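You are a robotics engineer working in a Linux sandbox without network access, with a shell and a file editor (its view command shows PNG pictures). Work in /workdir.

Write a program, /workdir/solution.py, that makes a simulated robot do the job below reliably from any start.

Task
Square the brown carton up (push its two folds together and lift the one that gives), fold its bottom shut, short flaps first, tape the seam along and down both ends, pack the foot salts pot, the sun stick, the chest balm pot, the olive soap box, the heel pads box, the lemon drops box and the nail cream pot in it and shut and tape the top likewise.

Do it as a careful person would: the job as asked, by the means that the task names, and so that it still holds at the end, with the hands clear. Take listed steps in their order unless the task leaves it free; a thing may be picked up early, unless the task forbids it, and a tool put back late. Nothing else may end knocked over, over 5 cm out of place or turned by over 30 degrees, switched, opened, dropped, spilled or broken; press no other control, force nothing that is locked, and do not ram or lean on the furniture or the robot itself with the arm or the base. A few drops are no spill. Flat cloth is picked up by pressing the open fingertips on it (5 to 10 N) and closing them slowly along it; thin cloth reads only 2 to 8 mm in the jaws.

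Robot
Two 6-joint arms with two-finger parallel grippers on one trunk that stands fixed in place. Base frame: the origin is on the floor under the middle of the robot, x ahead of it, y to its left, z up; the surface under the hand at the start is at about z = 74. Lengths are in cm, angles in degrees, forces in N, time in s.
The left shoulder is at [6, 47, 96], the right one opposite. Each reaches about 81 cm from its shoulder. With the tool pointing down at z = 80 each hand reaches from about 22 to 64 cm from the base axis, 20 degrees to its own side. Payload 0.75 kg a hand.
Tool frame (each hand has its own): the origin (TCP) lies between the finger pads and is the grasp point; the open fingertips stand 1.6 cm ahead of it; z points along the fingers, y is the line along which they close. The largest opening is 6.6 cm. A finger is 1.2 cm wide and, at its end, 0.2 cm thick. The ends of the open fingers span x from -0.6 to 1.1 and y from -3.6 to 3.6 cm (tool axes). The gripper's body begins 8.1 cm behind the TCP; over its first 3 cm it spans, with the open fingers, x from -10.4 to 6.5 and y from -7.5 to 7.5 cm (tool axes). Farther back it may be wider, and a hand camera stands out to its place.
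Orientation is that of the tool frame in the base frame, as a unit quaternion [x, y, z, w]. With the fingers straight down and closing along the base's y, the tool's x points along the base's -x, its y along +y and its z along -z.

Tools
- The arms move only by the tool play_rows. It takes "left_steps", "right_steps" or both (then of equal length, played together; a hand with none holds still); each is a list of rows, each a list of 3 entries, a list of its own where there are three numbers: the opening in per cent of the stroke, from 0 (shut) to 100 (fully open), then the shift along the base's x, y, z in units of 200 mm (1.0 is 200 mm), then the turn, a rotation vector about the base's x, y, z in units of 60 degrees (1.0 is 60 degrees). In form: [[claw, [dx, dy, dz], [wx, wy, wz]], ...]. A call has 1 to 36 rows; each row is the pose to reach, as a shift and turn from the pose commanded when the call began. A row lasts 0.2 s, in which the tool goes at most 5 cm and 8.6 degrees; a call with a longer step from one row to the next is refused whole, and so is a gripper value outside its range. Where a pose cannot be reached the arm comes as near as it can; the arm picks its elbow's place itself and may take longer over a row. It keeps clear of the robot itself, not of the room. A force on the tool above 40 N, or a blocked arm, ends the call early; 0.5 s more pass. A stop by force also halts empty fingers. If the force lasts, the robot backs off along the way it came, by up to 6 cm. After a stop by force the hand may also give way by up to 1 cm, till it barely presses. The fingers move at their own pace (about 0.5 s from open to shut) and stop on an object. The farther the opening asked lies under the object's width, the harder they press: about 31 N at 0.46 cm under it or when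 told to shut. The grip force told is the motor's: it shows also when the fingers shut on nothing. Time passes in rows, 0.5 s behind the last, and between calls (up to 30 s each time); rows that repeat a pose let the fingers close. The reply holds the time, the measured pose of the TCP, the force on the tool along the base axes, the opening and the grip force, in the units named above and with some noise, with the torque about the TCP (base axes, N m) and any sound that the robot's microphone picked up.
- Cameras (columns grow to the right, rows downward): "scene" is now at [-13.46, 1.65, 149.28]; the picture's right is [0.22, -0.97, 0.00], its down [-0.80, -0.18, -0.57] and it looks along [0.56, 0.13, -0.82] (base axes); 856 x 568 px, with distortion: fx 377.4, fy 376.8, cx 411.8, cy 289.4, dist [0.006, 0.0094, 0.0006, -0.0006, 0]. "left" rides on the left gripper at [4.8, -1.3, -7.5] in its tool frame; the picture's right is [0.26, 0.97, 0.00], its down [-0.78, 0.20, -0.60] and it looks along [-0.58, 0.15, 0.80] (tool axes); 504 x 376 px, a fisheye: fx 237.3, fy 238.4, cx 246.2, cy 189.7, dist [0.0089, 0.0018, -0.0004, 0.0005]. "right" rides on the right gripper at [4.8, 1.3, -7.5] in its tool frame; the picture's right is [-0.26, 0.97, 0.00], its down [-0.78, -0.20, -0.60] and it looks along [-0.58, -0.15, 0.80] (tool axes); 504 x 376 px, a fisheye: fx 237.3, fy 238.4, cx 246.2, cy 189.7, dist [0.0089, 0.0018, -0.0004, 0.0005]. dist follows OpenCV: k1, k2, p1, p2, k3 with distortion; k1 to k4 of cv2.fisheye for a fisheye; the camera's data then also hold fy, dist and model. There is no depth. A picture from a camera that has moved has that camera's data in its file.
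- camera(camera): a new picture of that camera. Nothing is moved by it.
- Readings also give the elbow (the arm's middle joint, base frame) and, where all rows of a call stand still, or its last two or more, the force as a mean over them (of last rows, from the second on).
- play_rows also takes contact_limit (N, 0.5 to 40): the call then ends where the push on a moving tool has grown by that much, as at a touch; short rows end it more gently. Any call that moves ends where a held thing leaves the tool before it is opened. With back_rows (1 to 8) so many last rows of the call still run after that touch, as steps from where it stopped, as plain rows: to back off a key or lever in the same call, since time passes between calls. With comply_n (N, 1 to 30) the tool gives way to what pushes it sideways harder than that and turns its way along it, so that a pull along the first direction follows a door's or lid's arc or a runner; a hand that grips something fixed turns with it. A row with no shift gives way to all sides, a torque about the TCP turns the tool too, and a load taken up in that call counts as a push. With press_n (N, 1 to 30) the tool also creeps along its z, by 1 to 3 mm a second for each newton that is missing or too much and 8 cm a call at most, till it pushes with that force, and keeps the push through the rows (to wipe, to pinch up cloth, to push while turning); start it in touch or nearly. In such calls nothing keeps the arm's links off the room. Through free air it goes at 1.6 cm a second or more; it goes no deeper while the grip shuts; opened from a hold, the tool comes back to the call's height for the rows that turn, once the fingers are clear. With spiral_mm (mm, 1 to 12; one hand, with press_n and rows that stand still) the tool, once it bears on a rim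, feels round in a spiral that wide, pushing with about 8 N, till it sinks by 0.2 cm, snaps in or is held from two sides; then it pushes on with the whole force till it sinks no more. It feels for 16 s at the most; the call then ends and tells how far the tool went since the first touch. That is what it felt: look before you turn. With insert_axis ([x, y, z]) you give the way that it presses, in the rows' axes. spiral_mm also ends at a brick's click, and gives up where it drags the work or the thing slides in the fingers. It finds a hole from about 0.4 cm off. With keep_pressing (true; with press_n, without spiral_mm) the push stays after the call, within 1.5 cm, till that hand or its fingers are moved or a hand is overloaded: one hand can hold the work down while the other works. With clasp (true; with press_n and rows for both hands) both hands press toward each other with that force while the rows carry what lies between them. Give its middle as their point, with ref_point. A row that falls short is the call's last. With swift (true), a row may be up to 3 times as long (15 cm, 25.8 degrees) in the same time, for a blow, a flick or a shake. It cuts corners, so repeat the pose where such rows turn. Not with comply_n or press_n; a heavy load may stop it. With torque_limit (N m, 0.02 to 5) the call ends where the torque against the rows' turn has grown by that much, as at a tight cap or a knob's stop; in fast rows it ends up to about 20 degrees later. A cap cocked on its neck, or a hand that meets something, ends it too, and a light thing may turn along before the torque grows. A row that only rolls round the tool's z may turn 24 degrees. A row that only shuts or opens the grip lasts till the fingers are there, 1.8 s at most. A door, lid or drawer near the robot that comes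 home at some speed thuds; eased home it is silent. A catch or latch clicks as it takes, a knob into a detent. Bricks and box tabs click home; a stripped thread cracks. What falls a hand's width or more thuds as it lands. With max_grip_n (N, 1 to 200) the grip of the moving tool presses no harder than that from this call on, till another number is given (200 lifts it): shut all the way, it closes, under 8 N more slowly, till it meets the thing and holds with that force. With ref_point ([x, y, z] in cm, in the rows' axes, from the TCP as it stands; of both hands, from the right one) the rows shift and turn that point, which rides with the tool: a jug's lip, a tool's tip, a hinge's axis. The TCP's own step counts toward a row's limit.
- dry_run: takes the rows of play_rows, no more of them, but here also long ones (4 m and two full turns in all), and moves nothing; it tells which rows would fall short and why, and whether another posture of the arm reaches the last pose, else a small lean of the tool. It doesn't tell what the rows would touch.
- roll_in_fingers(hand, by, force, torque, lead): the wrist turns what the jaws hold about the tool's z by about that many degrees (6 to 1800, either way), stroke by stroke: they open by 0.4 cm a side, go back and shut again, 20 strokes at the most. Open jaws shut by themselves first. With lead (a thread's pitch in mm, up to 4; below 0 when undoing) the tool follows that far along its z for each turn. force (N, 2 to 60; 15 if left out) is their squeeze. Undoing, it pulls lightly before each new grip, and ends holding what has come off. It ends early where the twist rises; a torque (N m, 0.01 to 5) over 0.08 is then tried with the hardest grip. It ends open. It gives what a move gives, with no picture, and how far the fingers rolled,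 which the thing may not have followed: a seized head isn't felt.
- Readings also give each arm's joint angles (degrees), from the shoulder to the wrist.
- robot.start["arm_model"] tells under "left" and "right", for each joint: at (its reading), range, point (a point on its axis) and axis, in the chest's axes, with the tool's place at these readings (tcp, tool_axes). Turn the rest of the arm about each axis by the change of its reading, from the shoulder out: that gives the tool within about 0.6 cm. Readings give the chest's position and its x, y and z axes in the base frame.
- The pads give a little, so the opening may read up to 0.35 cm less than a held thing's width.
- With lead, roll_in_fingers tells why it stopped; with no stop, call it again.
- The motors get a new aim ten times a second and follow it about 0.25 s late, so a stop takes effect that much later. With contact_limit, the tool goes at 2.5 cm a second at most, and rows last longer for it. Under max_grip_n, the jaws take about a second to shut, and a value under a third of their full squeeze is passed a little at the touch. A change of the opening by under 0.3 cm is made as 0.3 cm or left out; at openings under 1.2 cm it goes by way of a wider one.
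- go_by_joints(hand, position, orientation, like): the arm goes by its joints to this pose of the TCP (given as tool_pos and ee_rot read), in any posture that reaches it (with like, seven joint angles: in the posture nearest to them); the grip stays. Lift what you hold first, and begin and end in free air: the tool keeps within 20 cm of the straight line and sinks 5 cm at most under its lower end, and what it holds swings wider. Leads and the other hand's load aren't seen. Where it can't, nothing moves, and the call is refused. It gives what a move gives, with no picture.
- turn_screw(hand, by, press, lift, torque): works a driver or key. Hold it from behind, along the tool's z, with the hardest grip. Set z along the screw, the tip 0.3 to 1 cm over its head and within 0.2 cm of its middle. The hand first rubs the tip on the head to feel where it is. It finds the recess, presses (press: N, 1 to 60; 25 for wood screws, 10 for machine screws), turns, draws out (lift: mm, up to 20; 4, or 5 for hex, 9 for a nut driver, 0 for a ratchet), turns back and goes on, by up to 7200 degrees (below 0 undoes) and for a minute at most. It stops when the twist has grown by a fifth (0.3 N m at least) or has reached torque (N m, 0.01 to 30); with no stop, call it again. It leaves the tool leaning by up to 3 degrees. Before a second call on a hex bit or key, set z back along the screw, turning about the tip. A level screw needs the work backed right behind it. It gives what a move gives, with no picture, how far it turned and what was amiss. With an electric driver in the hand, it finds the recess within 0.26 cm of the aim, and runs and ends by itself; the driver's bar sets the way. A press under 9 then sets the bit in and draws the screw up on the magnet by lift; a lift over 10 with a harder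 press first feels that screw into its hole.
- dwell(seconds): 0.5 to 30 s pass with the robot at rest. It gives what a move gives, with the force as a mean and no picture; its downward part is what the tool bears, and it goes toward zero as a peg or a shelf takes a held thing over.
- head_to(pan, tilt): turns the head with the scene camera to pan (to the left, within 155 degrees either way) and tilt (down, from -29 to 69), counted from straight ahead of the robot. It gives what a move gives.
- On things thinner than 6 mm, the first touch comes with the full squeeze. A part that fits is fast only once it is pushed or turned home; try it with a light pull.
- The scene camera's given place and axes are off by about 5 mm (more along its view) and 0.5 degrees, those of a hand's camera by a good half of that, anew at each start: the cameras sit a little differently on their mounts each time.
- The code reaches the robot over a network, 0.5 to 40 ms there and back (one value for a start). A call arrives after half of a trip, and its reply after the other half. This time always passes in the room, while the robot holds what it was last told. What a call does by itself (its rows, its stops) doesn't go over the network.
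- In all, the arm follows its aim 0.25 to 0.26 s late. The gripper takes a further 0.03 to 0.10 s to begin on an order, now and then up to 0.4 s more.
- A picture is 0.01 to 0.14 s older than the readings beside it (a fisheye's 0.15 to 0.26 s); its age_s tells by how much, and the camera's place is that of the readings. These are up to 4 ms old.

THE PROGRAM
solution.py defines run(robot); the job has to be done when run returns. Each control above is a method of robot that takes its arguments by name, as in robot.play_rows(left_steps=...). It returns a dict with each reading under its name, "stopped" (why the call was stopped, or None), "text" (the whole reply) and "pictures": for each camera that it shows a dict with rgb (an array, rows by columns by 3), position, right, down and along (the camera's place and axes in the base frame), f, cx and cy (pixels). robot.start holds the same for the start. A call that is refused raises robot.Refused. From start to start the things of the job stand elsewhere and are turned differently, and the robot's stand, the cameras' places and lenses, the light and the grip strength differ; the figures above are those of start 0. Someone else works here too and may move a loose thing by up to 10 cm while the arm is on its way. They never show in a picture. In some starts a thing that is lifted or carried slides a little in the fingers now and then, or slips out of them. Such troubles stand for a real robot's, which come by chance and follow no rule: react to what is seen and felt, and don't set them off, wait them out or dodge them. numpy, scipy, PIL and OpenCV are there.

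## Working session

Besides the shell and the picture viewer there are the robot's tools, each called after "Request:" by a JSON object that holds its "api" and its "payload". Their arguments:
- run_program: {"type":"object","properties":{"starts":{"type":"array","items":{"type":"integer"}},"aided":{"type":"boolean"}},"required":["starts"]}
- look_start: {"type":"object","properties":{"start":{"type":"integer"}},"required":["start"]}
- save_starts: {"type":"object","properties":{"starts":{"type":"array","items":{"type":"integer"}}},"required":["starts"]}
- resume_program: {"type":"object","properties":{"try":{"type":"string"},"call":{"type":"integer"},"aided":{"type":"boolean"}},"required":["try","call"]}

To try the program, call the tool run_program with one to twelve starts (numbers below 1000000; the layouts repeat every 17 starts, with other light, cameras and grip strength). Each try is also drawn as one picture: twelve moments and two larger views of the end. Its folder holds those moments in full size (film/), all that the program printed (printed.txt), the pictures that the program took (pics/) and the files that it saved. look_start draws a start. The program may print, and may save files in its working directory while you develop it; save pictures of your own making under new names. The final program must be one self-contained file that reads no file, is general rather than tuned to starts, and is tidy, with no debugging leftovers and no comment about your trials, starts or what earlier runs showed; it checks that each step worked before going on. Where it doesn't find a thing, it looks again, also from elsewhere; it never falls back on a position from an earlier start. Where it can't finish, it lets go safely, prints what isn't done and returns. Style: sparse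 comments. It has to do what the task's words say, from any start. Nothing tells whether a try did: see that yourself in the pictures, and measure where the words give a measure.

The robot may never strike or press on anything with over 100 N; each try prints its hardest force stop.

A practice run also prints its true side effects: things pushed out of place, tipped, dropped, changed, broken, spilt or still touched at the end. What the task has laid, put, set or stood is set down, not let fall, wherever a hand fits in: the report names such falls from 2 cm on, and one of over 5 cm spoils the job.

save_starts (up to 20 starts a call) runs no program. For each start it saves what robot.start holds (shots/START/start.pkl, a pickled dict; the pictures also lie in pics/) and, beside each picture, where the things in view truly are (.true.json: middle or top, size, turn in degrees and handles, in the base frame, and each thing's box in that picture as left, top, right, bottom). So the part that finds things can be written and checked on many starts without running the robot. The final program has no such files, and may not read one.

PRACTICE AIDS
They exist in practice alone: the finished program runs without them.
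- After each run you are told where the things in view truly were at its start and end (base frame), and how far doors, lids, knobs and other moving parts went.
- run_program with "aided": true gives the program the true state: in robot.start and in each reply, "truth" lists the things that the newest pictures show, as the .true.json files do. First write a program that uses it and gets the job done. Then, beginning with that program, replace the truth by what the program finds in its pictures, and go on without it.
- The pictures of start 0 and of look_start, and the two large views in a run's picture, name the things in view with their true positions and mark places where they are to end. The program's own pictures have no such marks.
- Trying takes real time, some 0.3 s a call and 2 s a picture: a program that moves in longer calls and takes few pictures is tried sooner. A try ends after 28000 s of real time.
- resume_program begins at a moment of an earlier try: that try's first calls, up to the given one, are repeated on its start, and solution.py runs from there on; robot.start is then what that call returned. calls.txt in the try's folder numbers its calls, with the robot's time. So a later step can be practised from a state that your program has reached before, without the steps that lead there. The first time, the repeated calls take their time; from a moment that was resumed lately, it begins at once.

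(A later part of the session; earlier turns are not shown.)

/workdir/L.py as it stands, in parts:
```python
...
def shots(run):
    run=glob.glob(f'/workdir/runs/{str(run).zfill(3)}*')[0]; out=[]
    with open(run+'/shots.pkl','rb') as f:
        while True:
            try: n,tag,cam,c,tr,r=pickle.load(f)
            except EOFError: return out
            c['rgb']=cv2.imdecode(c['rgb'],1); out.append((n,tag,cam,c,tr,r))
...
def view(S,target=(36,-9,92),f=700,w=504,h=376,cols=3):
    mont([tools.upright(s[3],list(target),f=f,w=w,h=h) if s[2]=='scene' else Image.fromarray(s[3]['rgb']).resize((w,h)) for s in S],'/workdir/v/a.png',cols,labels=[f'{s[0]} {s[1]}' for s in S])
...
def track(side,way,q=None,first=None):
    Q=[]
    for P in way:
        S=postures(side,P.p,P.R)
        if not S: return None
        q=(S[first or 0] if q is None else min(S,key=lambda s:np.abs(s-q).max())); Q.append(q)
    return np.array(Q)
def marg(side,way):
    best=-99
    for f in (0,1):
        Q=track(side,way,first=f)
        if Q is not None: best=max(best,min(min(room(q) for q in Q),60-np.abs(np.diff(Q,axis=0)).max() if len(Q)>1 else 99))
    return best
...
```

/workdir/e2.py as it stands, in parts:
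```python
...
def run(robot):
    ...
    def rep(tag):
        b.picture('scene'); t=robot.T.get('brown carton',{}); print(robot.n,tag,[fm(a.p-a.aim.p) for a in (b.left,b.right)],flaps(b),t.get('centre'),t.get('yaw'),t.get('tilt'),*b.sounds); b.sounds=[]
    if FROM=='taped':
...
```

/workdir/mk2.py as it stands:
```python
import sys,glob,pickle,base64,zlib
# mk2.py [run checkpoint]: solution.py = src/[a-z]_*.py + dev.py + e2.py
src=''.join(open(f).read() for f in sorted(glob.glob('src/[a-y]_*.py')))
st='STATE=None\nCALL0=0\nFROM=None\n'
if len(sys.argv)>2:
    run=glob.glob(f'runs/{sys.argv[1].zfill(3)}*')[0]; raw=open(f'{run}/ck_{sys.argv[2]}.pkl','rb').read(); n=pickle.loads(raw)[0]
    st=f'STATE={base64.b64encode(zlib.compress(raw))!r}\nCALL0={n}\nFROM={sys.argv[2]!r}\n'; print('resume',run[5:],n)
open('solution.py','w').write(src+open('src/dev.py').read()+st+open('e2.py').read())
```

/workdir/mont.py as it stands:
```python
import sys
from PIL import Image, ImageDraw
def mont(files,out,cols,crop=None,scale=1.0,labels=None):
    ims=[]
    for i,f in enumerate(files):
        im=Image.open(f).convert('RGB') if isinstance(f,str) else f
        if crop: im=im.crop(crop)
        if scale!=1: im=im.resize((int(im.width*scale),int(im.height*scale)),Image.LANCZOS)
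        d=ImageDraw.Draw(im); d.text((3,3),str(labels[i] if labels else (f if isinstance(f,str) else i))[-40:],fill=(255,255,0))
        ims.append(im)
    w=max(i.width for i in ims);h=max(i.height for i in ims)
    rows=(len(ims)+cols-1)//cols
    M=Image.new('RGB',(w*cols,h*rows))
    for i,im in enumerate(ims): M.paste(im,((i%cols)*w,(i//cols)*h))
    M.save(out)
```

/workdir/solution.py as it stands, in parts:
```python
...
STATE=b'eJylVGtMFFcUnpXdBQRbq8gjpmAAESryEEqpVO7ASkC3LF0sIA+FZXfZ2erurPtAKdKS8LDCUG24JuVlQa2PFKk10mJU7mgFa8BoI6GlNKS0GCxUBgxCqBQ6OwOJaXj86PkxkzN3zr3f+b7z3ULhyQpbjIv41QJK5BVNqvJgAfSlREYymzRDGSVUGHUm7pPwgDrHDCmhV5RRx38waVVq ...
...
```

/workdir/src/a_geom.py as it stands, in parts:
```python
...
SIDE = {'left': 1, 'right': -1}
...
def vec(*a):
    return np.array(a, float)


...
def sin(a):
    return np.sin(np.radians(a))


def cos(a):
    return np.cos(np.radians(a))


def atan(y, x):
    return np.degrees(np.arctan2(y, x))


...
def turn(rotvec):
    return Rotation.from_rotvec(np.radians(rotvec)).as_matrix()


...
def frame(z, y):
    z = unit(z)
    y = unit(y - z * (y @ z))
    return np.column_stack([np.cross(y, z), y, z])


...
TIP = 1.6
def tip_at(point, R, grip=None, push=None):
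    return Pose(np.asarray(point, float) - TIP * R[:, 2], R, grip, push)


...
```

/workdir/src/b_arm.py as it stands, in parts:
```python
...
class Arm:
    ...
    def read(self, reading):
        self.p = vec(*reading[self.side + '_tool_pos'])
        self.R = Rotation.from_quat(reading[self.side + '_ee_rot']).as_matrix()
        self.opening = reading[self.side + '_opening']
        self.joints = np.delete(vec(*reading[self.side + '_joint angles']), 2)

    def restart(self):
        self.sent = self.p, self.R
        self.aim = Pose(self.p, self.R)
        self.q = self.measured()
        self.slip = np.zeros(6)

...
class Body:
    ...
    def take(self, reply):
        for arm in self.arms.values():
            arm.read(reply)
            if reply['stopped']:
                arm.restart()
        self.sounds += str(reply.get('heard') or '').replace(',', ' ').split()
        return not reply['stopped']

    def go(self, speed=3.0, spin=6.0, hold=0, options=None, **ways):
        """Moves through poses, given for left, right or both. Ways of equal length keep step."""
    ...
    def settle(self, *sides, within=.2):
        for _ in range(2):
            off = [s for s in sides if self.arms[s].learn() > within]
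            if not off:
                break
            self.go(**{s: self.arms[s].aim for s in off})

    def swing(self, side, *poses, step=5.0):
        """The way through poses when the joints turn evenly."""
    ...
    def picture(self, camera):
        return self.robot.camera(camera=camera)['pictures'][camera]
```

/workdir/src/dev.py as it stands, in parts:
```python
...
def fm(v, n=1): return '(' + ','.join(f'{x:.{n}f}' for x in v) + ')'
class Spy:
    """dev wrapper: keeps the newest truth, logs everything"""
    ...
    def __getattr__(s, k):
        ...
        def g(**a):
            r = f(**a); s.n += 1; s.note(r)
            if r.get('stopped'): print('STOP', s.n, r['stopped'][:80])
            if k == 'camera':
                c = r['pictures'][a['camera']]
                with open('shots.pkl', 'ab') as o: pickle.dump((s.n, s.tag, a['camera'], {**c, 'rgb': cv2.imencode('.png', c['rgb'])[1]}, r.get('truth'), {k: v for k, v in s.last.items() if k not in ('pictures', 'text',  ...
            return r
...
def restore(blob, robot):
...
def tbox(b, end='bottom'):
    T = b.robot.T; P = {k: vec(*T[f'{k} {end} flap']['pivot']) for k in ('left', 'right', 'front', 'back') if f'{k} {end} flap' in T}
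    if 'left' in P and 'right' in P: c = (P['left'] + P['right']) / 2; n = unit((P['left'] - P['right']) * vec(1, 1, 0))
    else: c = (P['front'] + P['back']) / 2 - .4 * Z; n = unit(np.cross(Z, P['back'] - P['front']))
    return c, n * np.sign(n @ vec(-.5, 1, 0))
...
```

View /workdir/v/a.png

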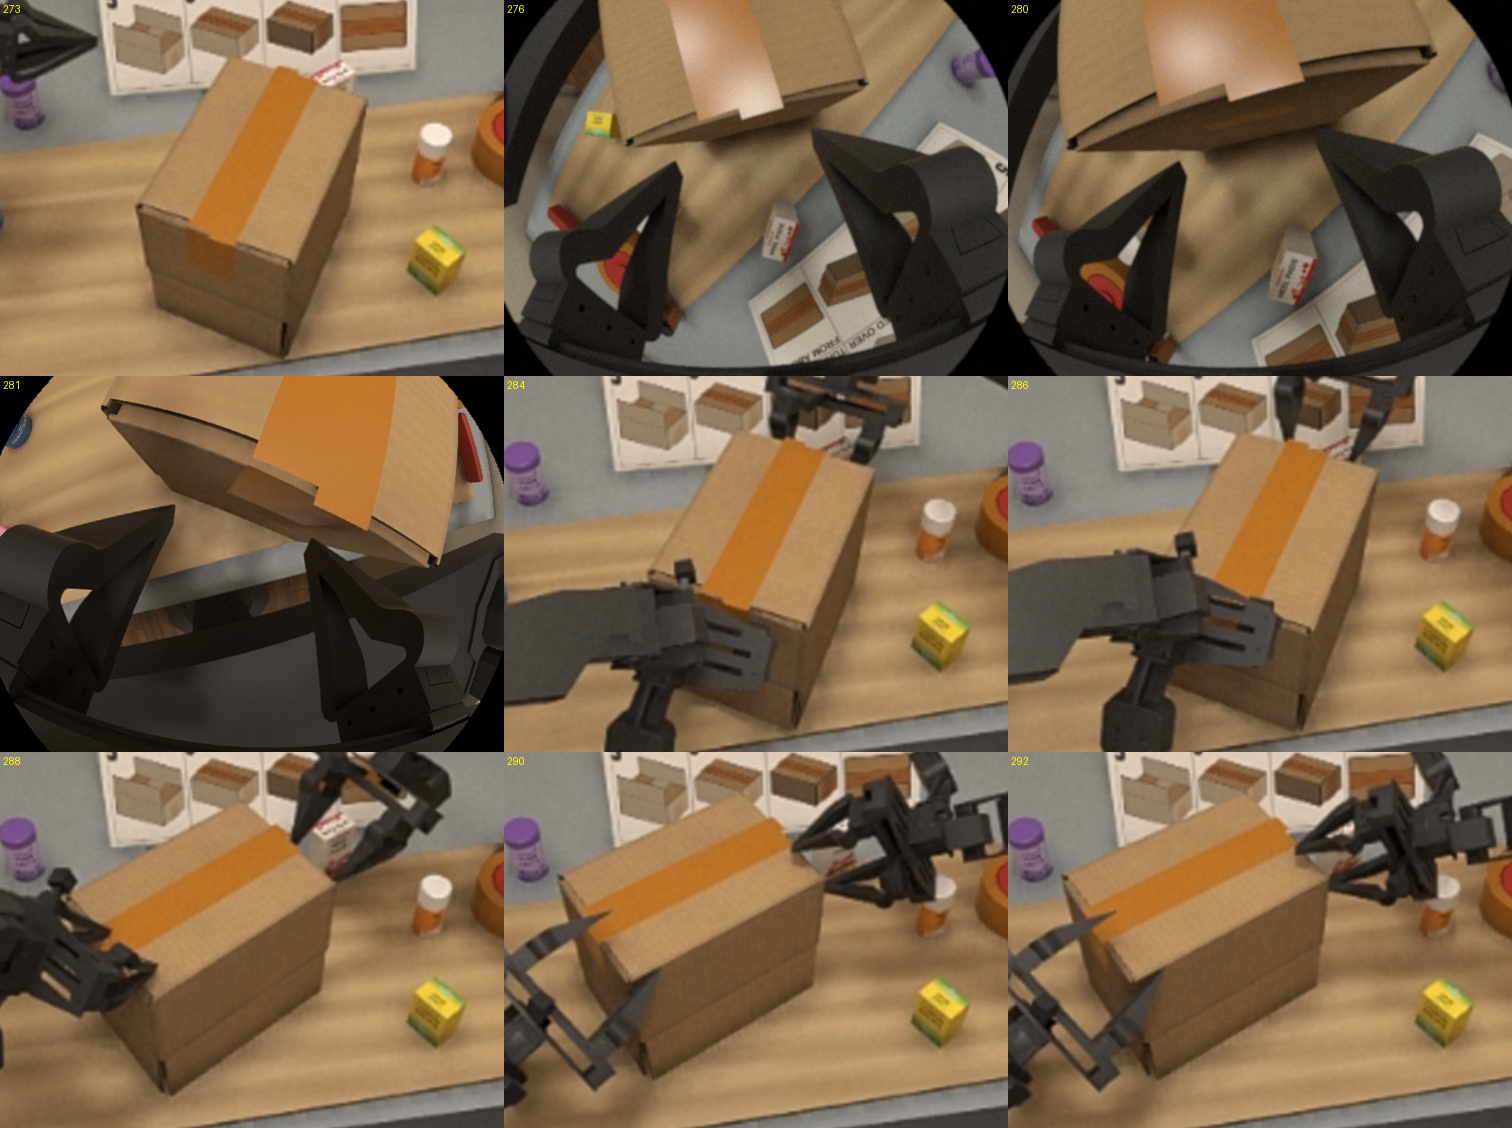

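```bash
cd /workdir; tail -n 42 runs/054_start3/calls.txt | cut -c1-260; python3 - <<'E'
from L import *
S=shots(54)
for s in S[3:9]:
    r=s[5]; print(s[0],{k:v for k,v in r.items() if k not in('chest position','chest axes')})
E
```

```text
269 443.2 s play_rows
270 443.9 s play_rows
271 443.9 s camera
272 444.0 s camera
273 444.0 s camera
274 451.8 s play_rows
275 452.8 s play_rows
276 452.8 s camera
277 453.7 s play_rows
278 454.5 s play_rows
279 455.2 s play_rows
280 455.3 s camera
281 455.3 s camera
282 456.0 s play_rows
283 457.1 s play_rows
284 457.2 s camera
285 458.6 s play_rows
286 458.6 s camera
287 460.8 s play_rows
288 460.9 s camera
289 464.8 s play_rows
290 464.8 s camera
291 465.6 s play_rows
292 465.6 s camera
293 468.0 s play_rows
294 468.0 s camera
295 471.2 s play_rows
296 471.2 s camera
297 474.4 s play_rows
298 475.1 s play_rows
299 475.1 s camera
300 482.9 s play_rows
301 484.7 s play_rows
302 485.4 s play_rows
303 486.1 s play_rows
304 487.4 s play_rows
305 487.5 s camera
306 489.0 s play_rows
307 489.1 s camera
308 490.5 s play_rows
309 490.5 s camera
310 492.0 s play_rows
281 {'stopped': None, 'time_s': 455.2, 'left_tool_pos': [25.83, -2.26, 90.29], 'left_ee_rot': [0.926, -0.276, 0.248, 0.073], 'left_ft_force': [3.2, -12.8, -2.6], 'left_wrist_torque': [0.2, 0.08, 0.11], 'left_opening': 6.49, 'left_grip_force': 0.0, 'left_joint angles': [75.4, 25.4, 0.0, 90.3, -28.7, 44.9, -120.7], 'left_elbow': [10.6, 29.41, 120.61], 'right_tool_pos': [50.03, -17.74, 90.56], 'right_ee_rot': [0.273, 0.926, 0.074, -0.249], 'right_ft_force': [0.3, 1.3, 0.5], 'right_wrist_torque': [-0.16, 0.12, 0.08], 'right_opening': 6.49, 'right_grip_force': 0.0, 'right_joint angles': [24.4, 53.3, 0.0, 39.1, 25.8, 103.5, 59.7], 'right_elbow': [31.21, -35.6, 109.1], "left joints allow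 a turn about the tool's z of": [50.0, -290.0], 'head pan, tilt': [-7.9, 48.0], 'stops so far': '1, the hardest at 40 N'}
284 {'stopped': None, 'time_s': 457.1, 'left_tool_pos': [26.4, -4.28, 89.46], 'left_ee_rot': [0.91, -0.299, 0.273, 0.088], 'left_ft_force': [-14.6, 18.8, 1.5], 'left_wrist_torque': [0.15, 0.13, -0.33], 'left_opening': 6.48, 'left_grip_force': 0.0, 'left_joint angles': [75.6, 28.3, 0.0, 88.2, -32.2, 41.3, -120.4], 'left_elbow': [10.79, 28.12, 119.59], 'right_tool_pos': [49.06, -17.74, 87.97], 'right_ee_rot': [0.267, 0.922, 0.08, -0.269], 'right_ft_force': [26.9, 0.5, -1.7], 'right_wrist_torque': [-0.19, -0.16, 0.47], 'right_opening': 6.49, 'right_grip_force': 0.0, 'right_joint angles': [24.2, 52.8, 0.0, 46.0, 27.3, 99.3, 56.5], 'right_elbow': [31.09, -35.69, 109.4], "left joints allow a turn about the tool's z of": [50.0, -290.0], "right joints allow a turn about the tool's z of": [110.0, -230.0], 'head pan, tilt': [-7.9, 48.0], 'stops so far': '1, the hardest at 40 N'}
286 {'stopped': None, 'time_s': 458.6, 'left_tool_pos': [26.38, -4.25, 92.98], 'left_ee_rot': [0.91, -0.298, 0.274, 0.087], 'left_ft_force': [-10.1, 5.0, -5.8], 'left_wrist_torque': [-0.12, -0.06, -0.51], 'left_opening': 6.48, 'left_grip_force': 0.0, 'left_joint angles': [75.6, 25.5, 0.0, 85.7, -29.4, 45.9, -124.2], 'left_elbow': [10.49, 29.3, 120.49], 'right_tool_pos': [49.03, -17.75, 91.94], 'right_ee_rot': [0.262, 0.922, 0.081, -0.272], 'right_ft_force': [9.7, -6.8, -5.8], 'right_wrist_torque': [-0.16, -0.37, 0.33], 'right_opening': 6.49, 'right_grip_force': 0.0, 'right_joint angles': [24.2, 51.8, 0.0, 40.4, 28.1, 105.6, 59.2], 'right_elbow': [30.88, -35.82, 109.9], "left joints allow a turn about the tool's z of": [50.0, -290.0], "right joints allow a turn about the tool's z of": [110.0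, -230.0], 'head pan, tilt': [-7.9, 48.0], 'stops so far': '1, the hardest at 40 N'}
288 {'stopped': None, 'time_s': 460.8, 'left_tool_pos': [31.69, 3.14, 94.47], 'left_ee_rot': [0.799, -0.447, 0.349, 0.201], 'left_ft_force': [1.2, -3.2, 0.4], 'left_wrist_torque': [0.36, -0.03, 0.18], 'left_opening': 6.49, 'left_grip_force': 0.9, 'left_joint angles': [59.9, 10.0, 0.0, 113.5, -3.5, 9.0, -175.4], 'left_elbow': [11.59, 37.4, 124.49], 'left hand out of reach, approached as far as the arm can': 'row 8 (row 8: joint 6 at its end (1 is at the shoulder); short by 0.8 cm and 2.0 degrees)', 'right_tool_pos': [43.93, -17.71, 92.71], 'right_ee_rot': [0.472, 0.786, 0.193, -0.35], 'right_ft_force': [15.3, -1.2, -1.9], 'right_wrist_torque': [-0.14, 0.14, 0.09], 'right_opening': 6.49, 'right_grip_force': 0.1, 'right_joint angles': [20.2, 31.6, 0.0, 82.3, 47.1, 80.8, 67.8], 'right_elbow': [25.5, -39.8, 118.4], "left joints allow a turn about the tool's z of": [0.0, -350.0], "right joints allow a turn about the tool's z of": [100.0, -240.0], 'head pan, tilt': [-7.9, 48.0], 'stops so far': '1, the hardest at 40 N'}
290 {'stopped': None, 'time_s': 464.8, 'left_tool_pos': [31.27, 3.21, 94.16], 'left_ee_rot': [0.379, -0.497, 0.778, 0.061], 'left_ft_force': [-2.6, 5.0, 5.1], 'left_wrist_torque': [0.17, 0.14, 0.11], 'left_opening': 6.49, 'left_grip_force': 0.0, 'left_joint angles': [61.9, 32.6, 0.0, 128.1, -175.4, 83.5, -49.7], 'left_elbow': [16.0, 28.3, 118.1], 'left hand out of reach, approached as far as the arm can': 'row 15 (row 15: joint 4 at its end (1 is at the shoulder); short by 0.3 cm and 7.0 degrees)', 'right_tool_pos': [42.73, -16.59, 92.63], 'right_ee_rot': [0.096, 0.841, 0.52, 0.12], 'right_ft_force': [1.6, 0.9, 3.8], 'right_wrist_torque': [-0.2, -0.04, -0.12], 'right_opening': 6.49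, 'right_grip_force': 0.1, 'right_joint angles': [23.6, 14.8, 0.0, 123.1, 104.2, 42.9, -50.3], 'right_elbow': [18.3, -41.6, 123.5], "left joints allow a turn about the tool's z of": [120.0, -220.0], "right joints allow a turn about the tool's z of": [220.0, -120.0], 'head pan, tilt': [-7.9, 48.0], 'stops so far': '1, the hardest at 40 N'}
292 {'stopped': None, 'time_s': 465.6, 'left_tool_pos': [31.24, 3.2, 94.13], 'left_ee_rot': [0.376, -0.495, 0.781, 0.06], 'left_ft_force': [-2.1, 4.3, 6.1], 'left_wrist_torque': [0.16, 0.13, 0.04], 'left_opening': 6.49, 'left_grip_force': 0.1, 'left_joint angles': [61.8, 33.0, 0.0, 127.9, -175.5, 84.2, -50.0], 'left_elbow': [16.1, 28.2, 117.91], 'left hand out of reach, approached as far as the arm can': 'row 1 (row 1: joint 4 at its end (1 is at the shoulder); short by 0.2 cm and 5.0 degrees)', 'right_tool_pos': [42.75, -16.55, 92.58], 'right_ee_rot': [0.055, 0.837, 0.526, 0.143], 'right_ft_force': [0.4, 1.7, 3.5], 'right_wrist_torque': [-0.27, -0.04, -0.07], 'right_opening': 6.49, 'right_grip_force': 0.1, 'right_joint angles': [23.2, 15.6, 0.0, 123.3, 105.9, 44.8, -57.6], 'right_elbow': [18.69, -41.59, 123.29], "left joints allow a turn about the tool's z of": [120.0, -220.0], "right joints allow a turn about the tool's z of": [230.0, -110.0], 'head pan, tilt': [-7.9, 48.0], 'stops so far': '1, the hardest at 40 N'}
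```

```bash
cd /workdir; python3 - <<'E'
from L import *
S=shots(54)
for s in S[:8]:
    print(s[0],[(t['name'].replace('brown carton ',''),t.get('pivot') or t.get('centre')) for t in s[4] if 'carton' in t['name'] and 'bottom' in t['name'] or t['name']=='brown carton'])
view([S[0],S[4],S[5],S[6]],target=(38,-9,86),f=1400,w=756,h=564,cols=2)
E
```

```text
273 [('brown carton', [33.8, -16.4, 87.5]), ('back bottom flap', [42.1, -3.5, 92.6]), ('left bottom flap', [28.3, -4.3, 92.2]), ('front bottom flap', [33.8, -16.4, 92.6])]
276 [('brown carton', [33.8, -16.4, 87.5]), ('right bottom flap', [47.6, -15.6, 92.2]), ('left bottom flap', [28.3, -4.3, 92.2]), ('back bottom flap', [42.1, -3.5, 92.6]), ('front bottom flap', [33.8, -16.4, 92.6])]
280 [('brown carton', [33.8, -16.4, 87.5]), ('right bottom flap', [47.6, -15.6, 92.2]), ('left bottom flap', [28.3, -4.3, 92.2]), ('back bottom flap', [42.1, -3.5, 92.6])]
281 [('brown carton', [33.8, -16.4, 87.5]), ('right bottom flap', [47.6, -15.6, 92.2]), ('left bottom flap', [28.3, -4.3, 92.2]), ('back bottom flap', [42.1, -3.5, 92.6])]
284 [('brown carton', [34.2, -17.1, 88.0]), ('left bottom flap', [28.7, -5.2, 93.2]), ('right bottom flap', [48.1, -16.1, 92.2]), ('front bottom flap', [34.4, -17.2, 93.1])]
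286 [('brown carton', [34.0, -17.1, 87.9]), ('right bottom flap', [47.9, -16.0, 92.2]), ('left bottom flap', [28.4, -5.1, 92.9]), ('back bottom flap', [42.2, -4.0, 92.9])]
288 [('brown carton', [33.3, -8.4, 87.5]), ('left bottom flap', [34.3, 4.9, 92.2]), ('right bottom flap', [45.9, -14.2, 92.2]), ('front bottom flap', [33.3, -8.4, 92.6]), ('back bottom flap', [46.8, -1.0, 92.6])]
290 [('brown carton', [35.0, -6.7, 87.5]), ('left bottom flap', [37.0, 6.5, 92.2]), ('right bottom flap', [47.1, -13.4, 92.2]), ('front bottom flap', [35.0, -6.6, 92.6]), ('back bottom flap', [49.0, -0.3, 92.6])]
```

View /workdir/v/a.png

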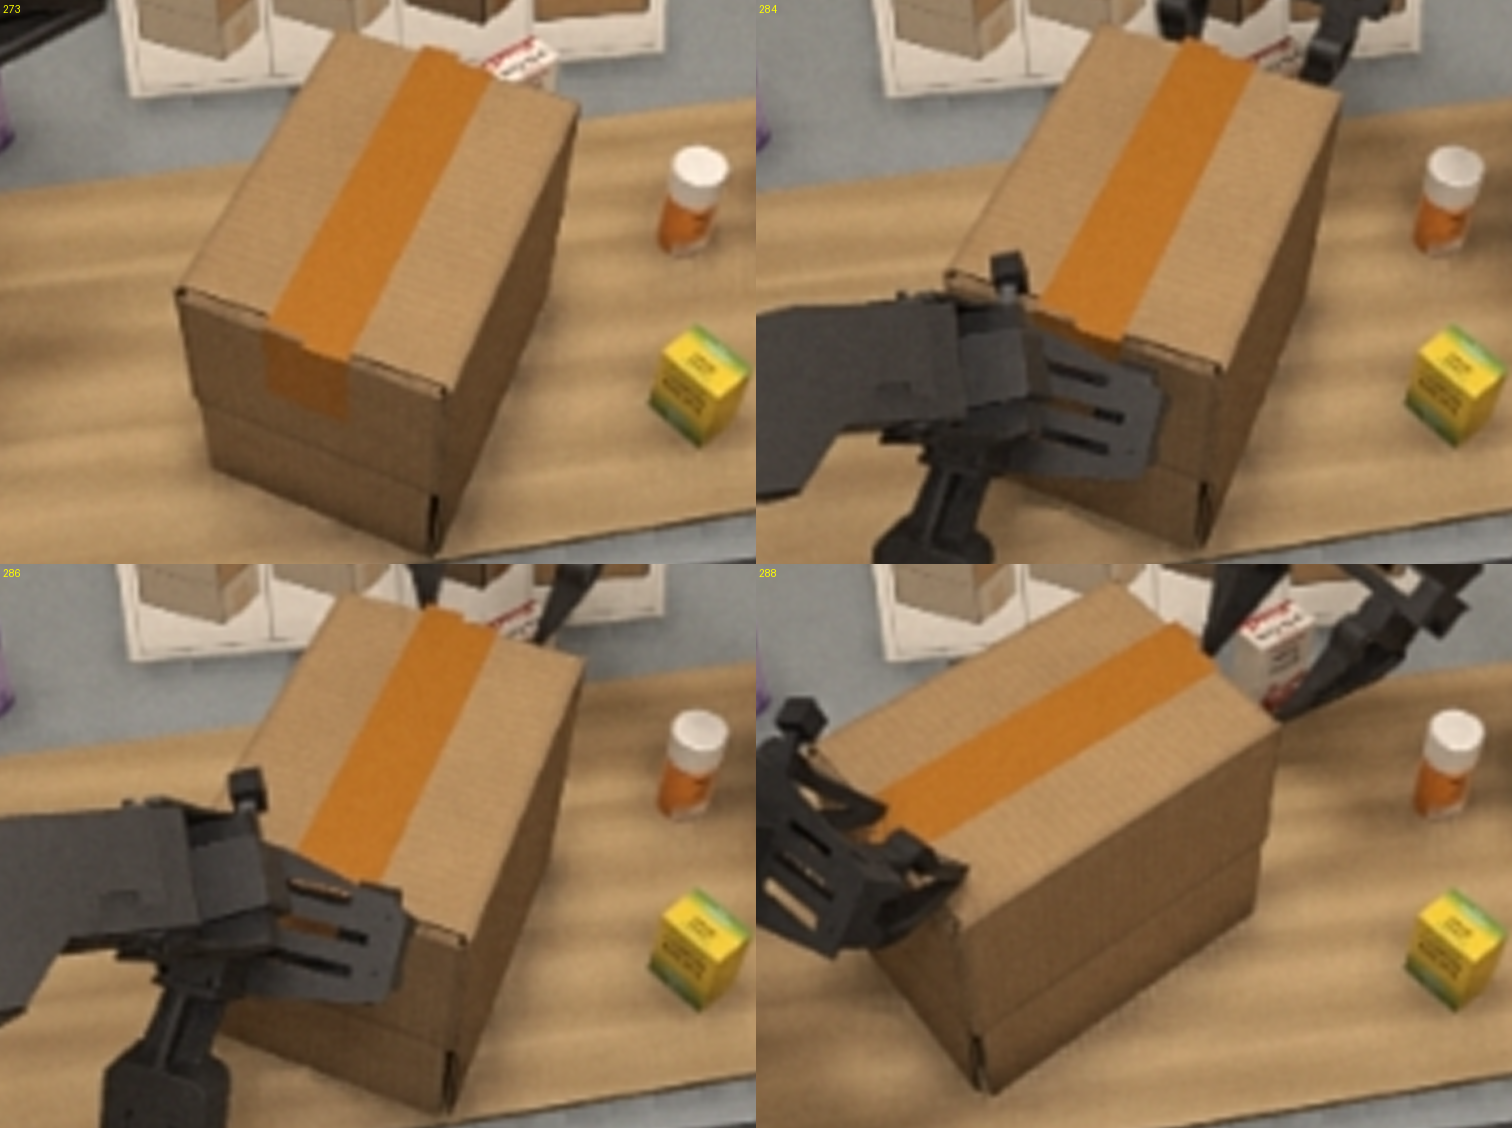

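```bash
cd /workdir; python3 - <<'E'
s=open('src/b_arm.py').read()
s=s.replace("""        for arm in self.arms.values():
            arm.read(reply)
            if reply['stopped']:
                arm.restart()
""","""        cut_short = bool(reply['stopped']) or any('out of reach' in key for key in reply)
        for arm in self.arms.values():
            arm.read(reply)
            if cut_short:
                arm.restart()
""").replace("return not reply['stopped']","return not cut_short")
open('src/b_arm.py','w').write(s)
s=open('src/dev.py').read()
s=s.replace("""            if k == 'camera':""","""            for key in r:
                if 'reach' in key: print('SHORT', s.n, key[:10], r[key])
            if k == 'camera':""")
open('src/dev.py','w').write(s)
E
cat > e2.py <<'E'
def yawn(y): return vec(-sin(y),cos(y),0)
def clasp(k,cc,yaw,roll,p,half=11.4,F=0,g=6.5):
    n=yawn(yaw); Q=turn(-roll*n); d=Q@Z; z=-k*n*cos(p)-d*sin(p)
    return tip_at(cc+k*(half+.6*abs(sin(p)))*n,frame(z,-k*Q@np.cross(n,Z)),g,(-k*F*n,TIP*Z))
def run(robot):
    robot=Spy(robot); b=restore(STATE,robot); b.picture('scene')
    def rep(tag):
        b.picture('scene'); T=robot.T; B=np.column_stack([n,np.cross(n,Z),Z])
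        print(robot.n,tag,[fm((a.p-a.aim.p)@B) for a in (b.left,b.right)],[fm((a.p-a.sent[0])@B) for a in (b.left,b.right)],[fm(vec(*robot.last[h+'_ft_force'])@B,0) for h in SIDE],[T[k]['pivot'][2] for k in ('left bottom flap','right bottom flap') if k in T],*b.sounds); b.sounds=[]
    c,n=tbox(b); yaw=atan(-n[0],n[1]); cc=c-6*Z
    W=lambda cc,pp,*a,**kw:{h:clasp(k,cc,yaw,0,p,*a,**kw) for (h,k),p in zip(SIDE.items(),pp)}
    b.go(**{h:b.swing(h,p) for h,p in W(cc+7*Z,(60,62),13).items()}); b.go(**W(cc,(60,60),13))
    for pp,F in (((35,45),8),((35,45),16),((55,55),8)):
        b.go(**W(cc,pp,12.6)); b.settle('left','right')
        b.go(**W(cc,pp,11.4,0),speed=.6,hold=1); rep('touch')
        b.go(**W(cc,pp,11.4,F),speed=.6,hold=2); rep('clasp')
        for u in (1,2.5): b.go(**W(cc+u*Z,pp,11.4,F),speed=.5); rep(u)
        b.go(**W(cc,pp,11.4,F),speed=.5); b.go(**W(cc,pp,12.6)); rep('off')
E
python3 mk2.py 52 taped
```

```text
resume 052_start3 272
```

Request:
{"api": "resume_program", "payload": {"try": "052_start3", "call": 272, "aided": true}}

```text
start 3: the program ran to its end; ended at 481 s after 43 calls; force stops 0; side effects: none; picture: runs/055_start3/film.png
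truly, at the start (base frame, cm): foot salts pot middle [63.8, 16.5, 77.7], turned -75.0 degrees; brown carton inside top [36.1, 1.3, 82.7], turned -88.0 degrees; sun stick middle [45.9, -31.3, 78.8], turned -70.0 degrees; chest balm pot middle [45.6, 22.1, 77.0], turned -33.0 degrees; olive soap box middle [37.2, 29.0, 78.6], turned -160.0 degrees; heel pads box middle [58.2, -21.8, 78.4], turned 118.0 degrees; lemon drops box middle [31.8, -27.7, 77.9], turned 34.0 degrees; nail cream pot middle [31.4, 22.3, 77.4], turned 12.0 degrees; brown carton back bottom flap middle [32.2, -13.8, 76.0], turned to 0.0 degrees (shut 90.0, open 0.0); brown carton back wall middle [41.1, -13.5, 76.0], turned to 178.0 degrees (shut 90.0, open 0.0); packing board middle [40.8, -6.1, 74.4], turned -88.0 degrees; brown carton front bottom flap middle [31.7, 1.2, 75.1], turned to 0.0 degrees (shut 90.0, open 0.0); brown carton back top flap middle [50.0, -13.3, 76.0], turned to 0.0 degrees (shut 90.0, open 0.0); brown carton left bottom flap middle [32.0, 4.7, 75.7], turned to 0.0 degrees (shut 90.0, open 0.0); brown carton left wall middle [40.5, 4.9, 75.7], turned to 2.0 degrees (shut 90.0, open 0.0); brown carton front top flap middle [49.5, 1.7, 75.1], turned to 0.0 degrees (shut 90.0, open 0.0)
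truly, at the end (base frame, cm): brown carton middle [34.1, -16.6, 87.5], turned -29.0 degrees; foot salts pot middle [63.8, 16.5, 77.7], turned -75.0 degrees; brown carton inside top [37.8, -9.9, 92.0], turned -29.0 degrees; sun stick middle [46.0, -32.1, 78.8], turned -70.0 degrees; chest balm pot middle [46.4, 21.0, 77.0], turned -30.0 degrees; olive soap box middle [37.5, 28.2, 78.6], turned -160.0 degrees; heel pads box middle [58.3, -22.7, 78.4], turned 118.0 degrees; lemon drops box middle [32.0, -28.7, 77.9], turned 32.0 degrees; nail cream pot middle [31.7, 21.5, 77.4], turned 11.0 degrees; brown carton right wall middle [47.9, -15.4, 87.5], turned to 87.4 degrees (shut 90.0, open 0.0); brown carton left wall middle [28.3, -4.6, 87.5], turned to 87.4 degrees (shut 90.0, open 0.0); brown carton right bottom flap middle [44.6, -13.5, 92.2], turned to 89.9 degrees (shut 90.0, open 0.0); brown carton left bottom flap middle [31.6, -6.6, 92.2], turned to 89.9 degrees (shut 90.0, open 0.0); brown carton left top flap middle [28.3, -4.6, 79.0], turned to 0.0 degrees (shut 90.0, open 0.0); brown carton right top flap middle [47.9, -15.5, 79.0], turned to -0.0 degrees (shut 90.0, open 0.0); brown carton back bottom flap middle [40.3, -6.8, 92.6], turned to 90.2 degrees (shut 90.0, open 0.0)
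truly, parts that move: brown carton back bottom flap turns from 90 (shut) to 0 (open) degrees: 0 at the start, 0 to 90.2 on the way, 90.2 at the end; brown carton back wall turns from 90 (shut) to 0 (open) degrees: 178 at the start, 92.6 to 178 on the way, 92.6 at the end; brown carton front bottom flap turns from 90 (shut) to 0 (open) degrees: 0 at the start, 0 to 90.1 on the way, 90.1 at the end; brown carton back top flap turns from 90 (shut) to 0 (open) degrees: 0 at the start, 0 to 6.3 on the way, 6.3 at the end; brown carton left bottom flap turns from 90 (shut) to 0 (open) degrees: 0 at the start, 0 to 89.9 on the way, 89.9 at the end; brown carton left wall turns from 90 (shut) to 0 (open) degrees: 2 at the start, 2 to 87.4 on the way, 87.4 at the end; brown carton front top flap turns from 90 (shut) to 0 (open) degrees: 0 at the start, 0 to 0 on the way, 0 at the end; brown carton right wall turns from 90 (shut) to 0 (open) degrees: 87.4 at the start, 87.4 to 87.4 on the way, 87.4 at the end
280 touch ['(0.5,-0.5,-0.0)', '(-0.8,-0.3,-0.7)'] ['(1.0,-0.3,0.1)', '(-0.6,-0.6,-1.8)'] ['(9,6,3)', '(-17,19,-3)'] [92.2]
282 clasp ['(0.4,-1.1,0.5)', '(-0.6,-0.6,-0.7)'] ['(2.5,-1.9,-0.7)', '(-3.4,-1.6,-1.7)'] ['(16,4,1)', '(-23,15,-3)'] [93.2]
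284 1 ['(0.2,-1.4,0.7)', '(-0.8,-0.6,-0.9)'] ['(2.4,-2.1,-1.6)', '(-3.4,-1.7,-2.3)'] ['(11,1,-6)', '(-10,-1,-6)'] [93.6]
286 2.5 ['(0.2,-1.4,0.5)', '(-0.7,-0.6,-0.9)'] ['(2.4,-2.2,-1.7)', '(-3.4,-1.7,-2.4)'] ['(10,1,-5)', '(-12,-0,-6)'] [93.4]
289 off ['(-0.1,-0.0,-0.1)', '(0.2,0.0,-0.1)'] ['(0.2,0.1,-0.7)', '(0.5,-0.1,-0.5)'] ['(-7,-7,-6)', '(-2,4,1)'] [92.2]
292 touch ['(0.3,-0.4,0.0)', '(-0.8,-0.3,-0.6)'] ['(0.8,-0.3,0.1)', '(-0.6,-0.6,-1.8)'] ['(9,6,2)', '(-17,20,-3)'] [92.3]
294 clasp ['(0.2,-1.9,1.2)', '(-0.6,-0.8,-0.8)'] ['(3.8,-3.8,-1.4)', '(-6.2,-2.3,-1.8)'] ['(22,2,-0)', '(-28,13,-4)'] [94.4]
296 1 ['(-0.0,-2.0,2.0)', '(-0.7,-0.7,-0.3)'] ['(3.6,-4.0,-1.8)', '(-6.2,-2.3,-1.8)'] ['(19,0,-2)', '(-12,-9,-5)'] [94.9]
298 2.5 ['(-0.1,-2.1,2.1)', '(-0.7,-0.7,-0.7)'] ['(3.5,-4.2,-1.5)', '(-6.2,-2.3,-2.2)'] ['(19,2,-3)', '(-16,-3,-8)'] [95.1]
301 off ['(-0.2,-0.1,0.2)', '(0.1,0.0,0.0)'] ['(0.0,-0.0,-0.5)', '(0.5,-0.0,-0.5)'] ['(-8,-6,-5)', '(8,-9,1)'] [92.2]
306 touch ['(0.4,-0.6,-0.3)', '(-0.6,-0.3,0.3)'] ['(0.8,-0.2,-0.0)', '(-0.5,-0.6,-1.8)'] ['(10,7,1)', '(-15,17,-2)'] [92.2]
308 clasp ['(0.3,-1.5,0.2)', '(-0.6,-0.4,0.4)'] ['(2.6,-1.9,-0.9)', '(-3.5,-1.3,-1.5)'] ['(18,6,-0)', '(-18,8,-1)'] [92.2]
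310 1 ['(0.3,-1.8,0.1)', '(-0.6,-0.6,0.3)'] ['(2.6,-2.1,-2.3)', '(-3.5,-1.5,-2.0)'] ['(11,0,-6)', '(-11,-2,-4)'] [92.2]
312 2.5 ['(0.3,-1.8,0.0)', '(-0.6,-0.7,0.2)'] ['(2.5,-2.2,-2.3)', '(-3.5,-1.6,-2.2)'] ['(11,-0,-5)', '(-17,7,-2)'] [92.2]
315 off ['(-0.3,-0.5,-0.2)', '(0.1,0.0,0.9)'] ['(-0.1,0.0,-0.8)', '(0.4,-0.1,-0.4)'] ['(-7,-7,-4)', '(4,-7,0)'] [92.2]
```

```bash
cd /workdir; python3 - <<'E'
from L import *
S=shots(55)
for s in S[:11]:
    print(s[0],[(t['name'].replace('brown carton ','')[:8],t.get('pivot') or t.get('centre')) for t in s[4] if 'carton' in t['name'] and 'bottom' in t['name']], s[5]['left_tool_pos'],s[5]['right_tool_pos'])
view([S[1],S[4],S[7],S[9]],target=(38,-9,88),f=1200,w=756,h=564,cols=2)
E
```

```text
273 [('back bot', [42.1, -3.5, 92.6]), ('left bot', [28.3, -4.3, 92.2]), ('front bo', [33.8, -16.4, 92.6])] [40.2, 5.03, 104.71] [39.44, -47.58, 92.13]
280 [('left bot', [28.7, -4.4, 92.2]), ('front bo', [34.2, -16.6, 92.6]), ('back bot', [42.5, -3.7, 92.6])] [26.31, -3.05, 87.08] [49.33, -17.62, 86.64]
282 [('left bot', [28.8, -4.7, 93.2]), ('front bo', [34.4, -16.8, 93.1]), ('back bot', [42.6, -3.8, 93.0])] [26.06, -3.57, 87.57] [49.07, -17.8, 86.61]
284 [('left bot', [28.9, -4.9, 93.6]), ('front bo', [34.5, -17.0, 93.3]), ('back bot', [42.7, -4.0, 93.2])] [26.02, -3.93, 88.81] [49.17, -17.89, 87.46]
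286 [('left bot', [28.8, -4.8, 93.4]), ('front bo', [34.4, -16.9, 93.2]), ('back bot', [42.6, -3.9, 93.1])] [26.01, -3.92, 90.14] [49.12, -17.9, 88.9]
289 [('left bot', [28.5, -4.5, 92.2]), ('back bot', [42.3, -3.6, 92.6]), ('front bo', [34.1, -16.6, 92.6])] [25.99, -2.3, 87.04] [49.73, -17.48, 87.2]
292 [('left bot', [28.8, -4.5, 92.3]), ('front bo', [34.3, -16.6, 92.6]), ('back bot', [42.7, -3.7, 92.6])] [26.46, -3.08, 87.12] [49.38, -17.68, 86.73]
294 [('left bot', [28.9, -5.3, 94.4]), ('front bo', [34.7, -17.2, 93.6]), ('back bot', [42.6, -4.0, 93.6])] [25.77, -4.36, 88.29] [48.89, -17.98, 86.58]
296 [('left bot', [29.0, -5.4, 94.9]), ('front bo', [34.9, -17.3, 93.8]), ('back bot', [42.8, -4.1, 93.8])] [25.87, -4.61, 90.08] [49.07, -17.93, 88.02]
298 [('left bot', [29.0, -5.3, 95.1]), ('front bo', [34.8, -17.2, 93.9]), ('back bot', [42.7, -4.1, 93.9])] [25.87, -4.72, 91.68] [49.06, -17.95, 89.16]
301 [('left bot', [28.5, -4.6, 92.2]), ('back bot', [42.3, -3.5, 92.6]), ('front bo', [34.2, -16.6, 92.6])] [26.08, -2.43, 87.36] [49.76, -17.49, 87.37]
```

View /workdir/v/a.png

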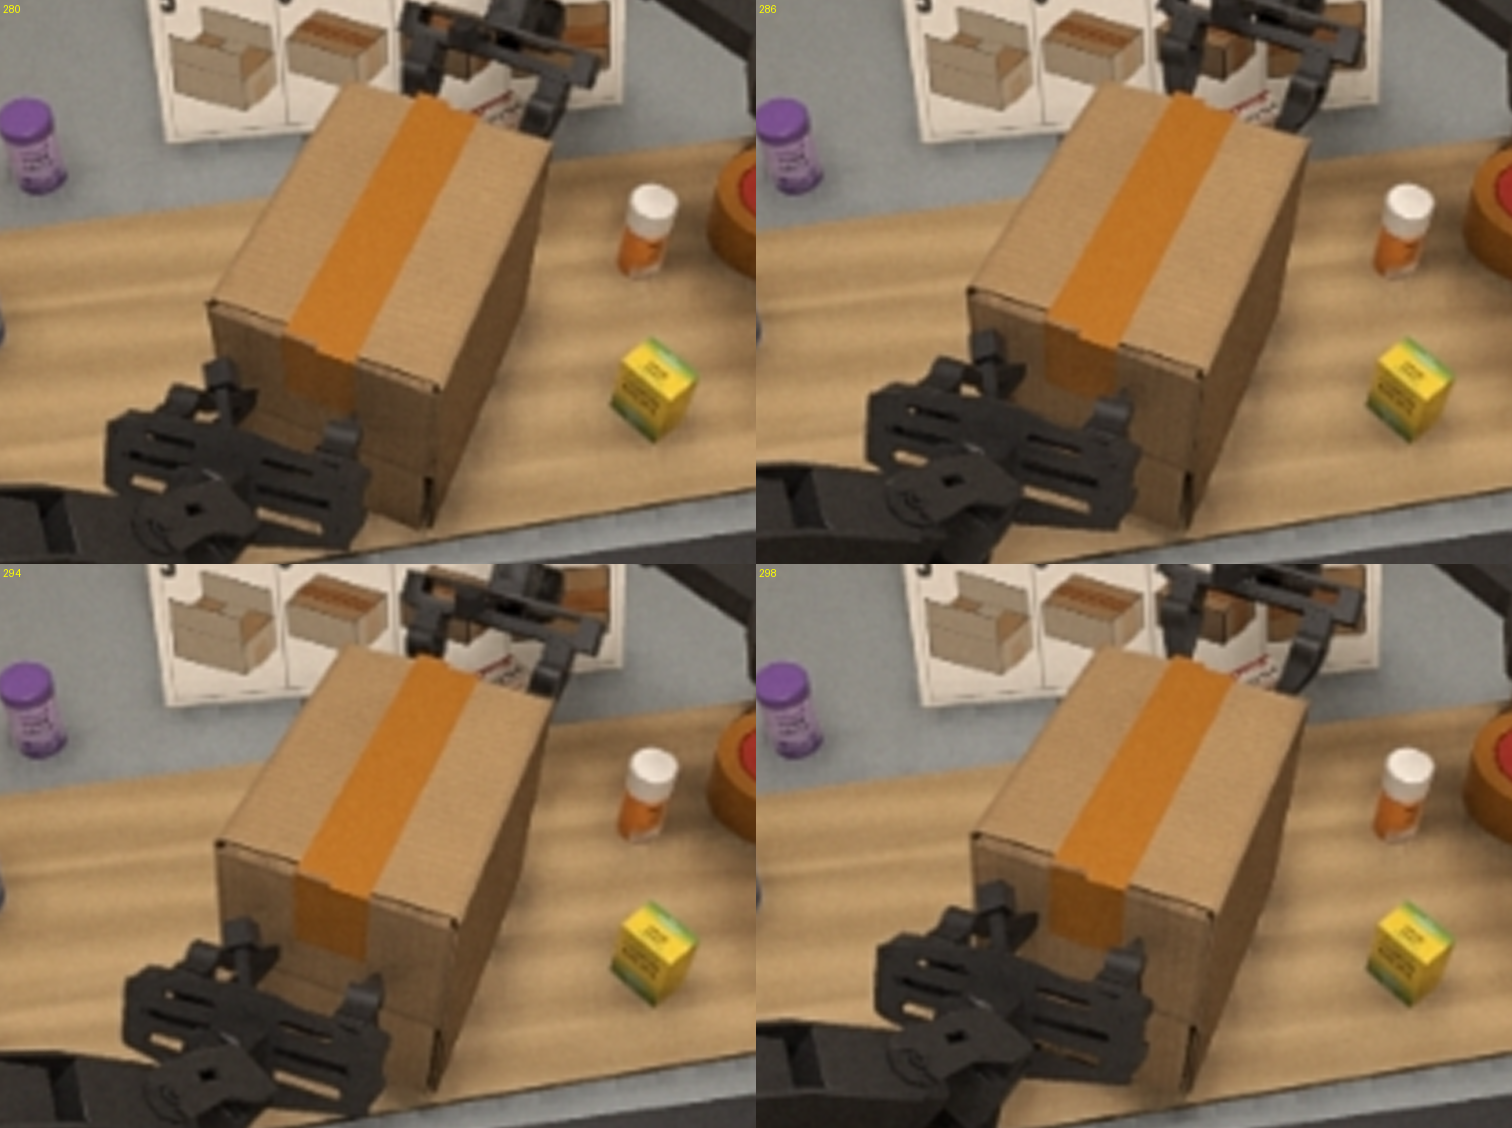

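```bash
cd /workdir; cat > k12.py <<'E'
from L import *
def boxpath(cc0,cc1,yaw0,yaw1,a0,a1,h=1.5,N=19):
    out=[]
    for t in np.linspace(0,1,N):
        yaw=yaw0+(yaw1-yaw0)*t; a=a0+(a1-a0)*t; n=yawn(yaw); B=turn(-a*n)@np.column_stack([n,np.cross(n,Z),Z])
        c=cc0+(cc1-cc0)*t; c[2]=74.9+8.85*abs(cos(a))+7.7*abs(sin(a))+h; out.append((c,B))
    return out
def grip(c,B,i,r,p,sy,g=0):
    n,m,u=B.T; return tip_at(c+(11.2-i)*n+7.7*m-(1.45+r)*u,frame(-n*cos(p)-u*sin(p),sy*m),g)
for yaw,cc in ((58,vec(37.9,-9.9,0)),(45,vec(37,-12,0)),(45,vec(40,-8,0))):
    P=boxpath(cc,cc,yaw,yaw,0,90); P0=boxpath(cc,cc,yaw,yaw,0,0,0,1)[0]
    w=[grip(*P0,i,4.5,28,1) for i in (-2.5,0,2.8)]+[grip(c,B,2.8,4.5,28,1) for c,B in P]
    print(yaw,cc,'step1',round(marg('left',w)),round(min(map(clear,w)),1),track('left',w)[[0,-1]].round())
    P=boxpath(cc,cc,yaw,45,90,180)
    for p in (-30,-45,-60,-90):
      for sy in (1,-1):
        w=[grip(c,B,5,4,p,sy) for c,B in P]; print('   ',p,sy,round(marg('left',w)),round(min(map(clear,w)),1),None if track('left',w) is None else track('left',w)[[0,-1]].round().tolist())
E
python3 k12.py
```

```text
58 [37.9 -9.9  0. ] step1 23 -1.8 [[  76.   38.  121. -125.   48.  160.]
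 [  82.   45.   91.  -99.   82.   46.]]
    -30 1 -99 3.7 [[57.0, 33.0, 119.0, 174.0, 61.0, 93.0], [79.0, 32.0, 93.0, -89.0, 29.0, -73.0]]
    -30 -1 37 4.5 [[57.0, 33.0, 119.0, 174.0, 61.0, -87.0], [79.0, 32.0, 93.0, 91.0, -29.0, -73.0]]
    -45 1 -99 5.5 [[49.0, 34.0, 115.0, 148.0, 63.0, 106.0], [77.0, 32.0, 82.0, -43.0, 33.0, -119.0]]
    -45 -1 27 7.4 [[49.0, 34.0, 115.0, 148.0, 63.0, -74.0], [77.0, 32.0, 82.0, -43.0, 33.0, 61.0]]
    -60 1 -99 7.0 [[42.0, 38.0, 106.0, 124.0, 68.0, 119.0], [74.0, 38.0, 65.0, -18.0, 52.0, -143.0]]
    -60 -1 32 7.4 [[42.0, 38.0, 106.0, 124.0, 68.0, -61.0], [74.0, 38.0, 65.0, -18.0, 52.0, 37.0]]
    -90 1 -99 7.4 None
    -90 -1 -99 7.4 None
45 [ 37. -12.   0.] step1 29 0.3 [[  66.   38.  123. -152.   44.  170.]
 [  79.   41.   99. -113.   72.   54.]]
    -30 1 -93 3.7 [[50.0, 36.0, 111.0, 151.0, 60.0, 105.0], [80.0, 35.0, 87.0, -84.0, 30.0, -78.0]]
    -30 -1 30 6.3 [[50.0, 36.0, 111.0, 151.0, 60.0, -75.0], [80.0, 35.0, 87.0, 96.0, -30.0, -78.0]]
    -45 1 -99 7.3 [[44.0, 39.0, 102.0, 127.0, 65.0, 120.0], [78.0, 36.0, 75.0, -41.0, 36.0, -120.0]]
    -45 -1 31 7.4 [[44.0, 39.0, 102.0, 127.0, 65.0, -60.0], [78.0, 36.0, 75.0, -41.0, 36.0, 60.0]]
    -60 1 -99 7.4 [[40.0, 45.0, 89.0, 108.0, 73.0, 133.0], [76.0, 42.0, 57.0, -18.0, 56.0, -143.0]]
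    -60 -1 25 7.4 [[40.0, 45.0, 89.0, 108.0, 73.0, -47.0], [76.0, 42.0, 57.0, -18.0, 56.0, 37.0]]
    -90 1 -99 7.4 None
    -90 -1 -99 7.4 None
45 [40. -8.  0.] step1 30 1.1 [[  58.   36.  127. -164.   46.  175.]
 [  73.   37.  107. -119.   71.   59.]]
    -30 1 -92 3.7 [[43.0, 35.0, 113.0, 143.0, 63.0, 109.0], [76.0, 30.0, 97.0, -94.0, 26.0, -68.0]]
    -30 -1 29 6.3 [[43.0, 35.0, 113.0, 143.0, 63.0, -71.0], [76.0, 30.0, 97.0, 86.0, -26.0, -68.0]]
    -45 1 -99 7.5 [[37.0, 39.0, 103.0, 121.0, 68.0, 122.0], [74.0, 30.0, 86.0, -43.0, 30.0, -120.0]]
    -45 -1 31 9.1 [[37.0, 39.0, 103.0, 121.0, 68.0, -58.0], [74.0, 30.0, 86.0, -43.0, 30.0, 60.0]]
    -60 1 -99 9.1 [[34.0, 45.0, 89.0, 103.0, 77.0, 134.0], [71.0, 35.0, 70.0, -17.0, 49.0, -146.0]]
    -60 -1 25 9.1 [[34.0, 45.0, 89.0, 103.0, 77.0, -46.0], [71.0, 35.0, 70.0, -17.0, 49.0, 34.0]]
    -90 1 -99 9.1 None
    -90 -1 -99 9.1 None
```

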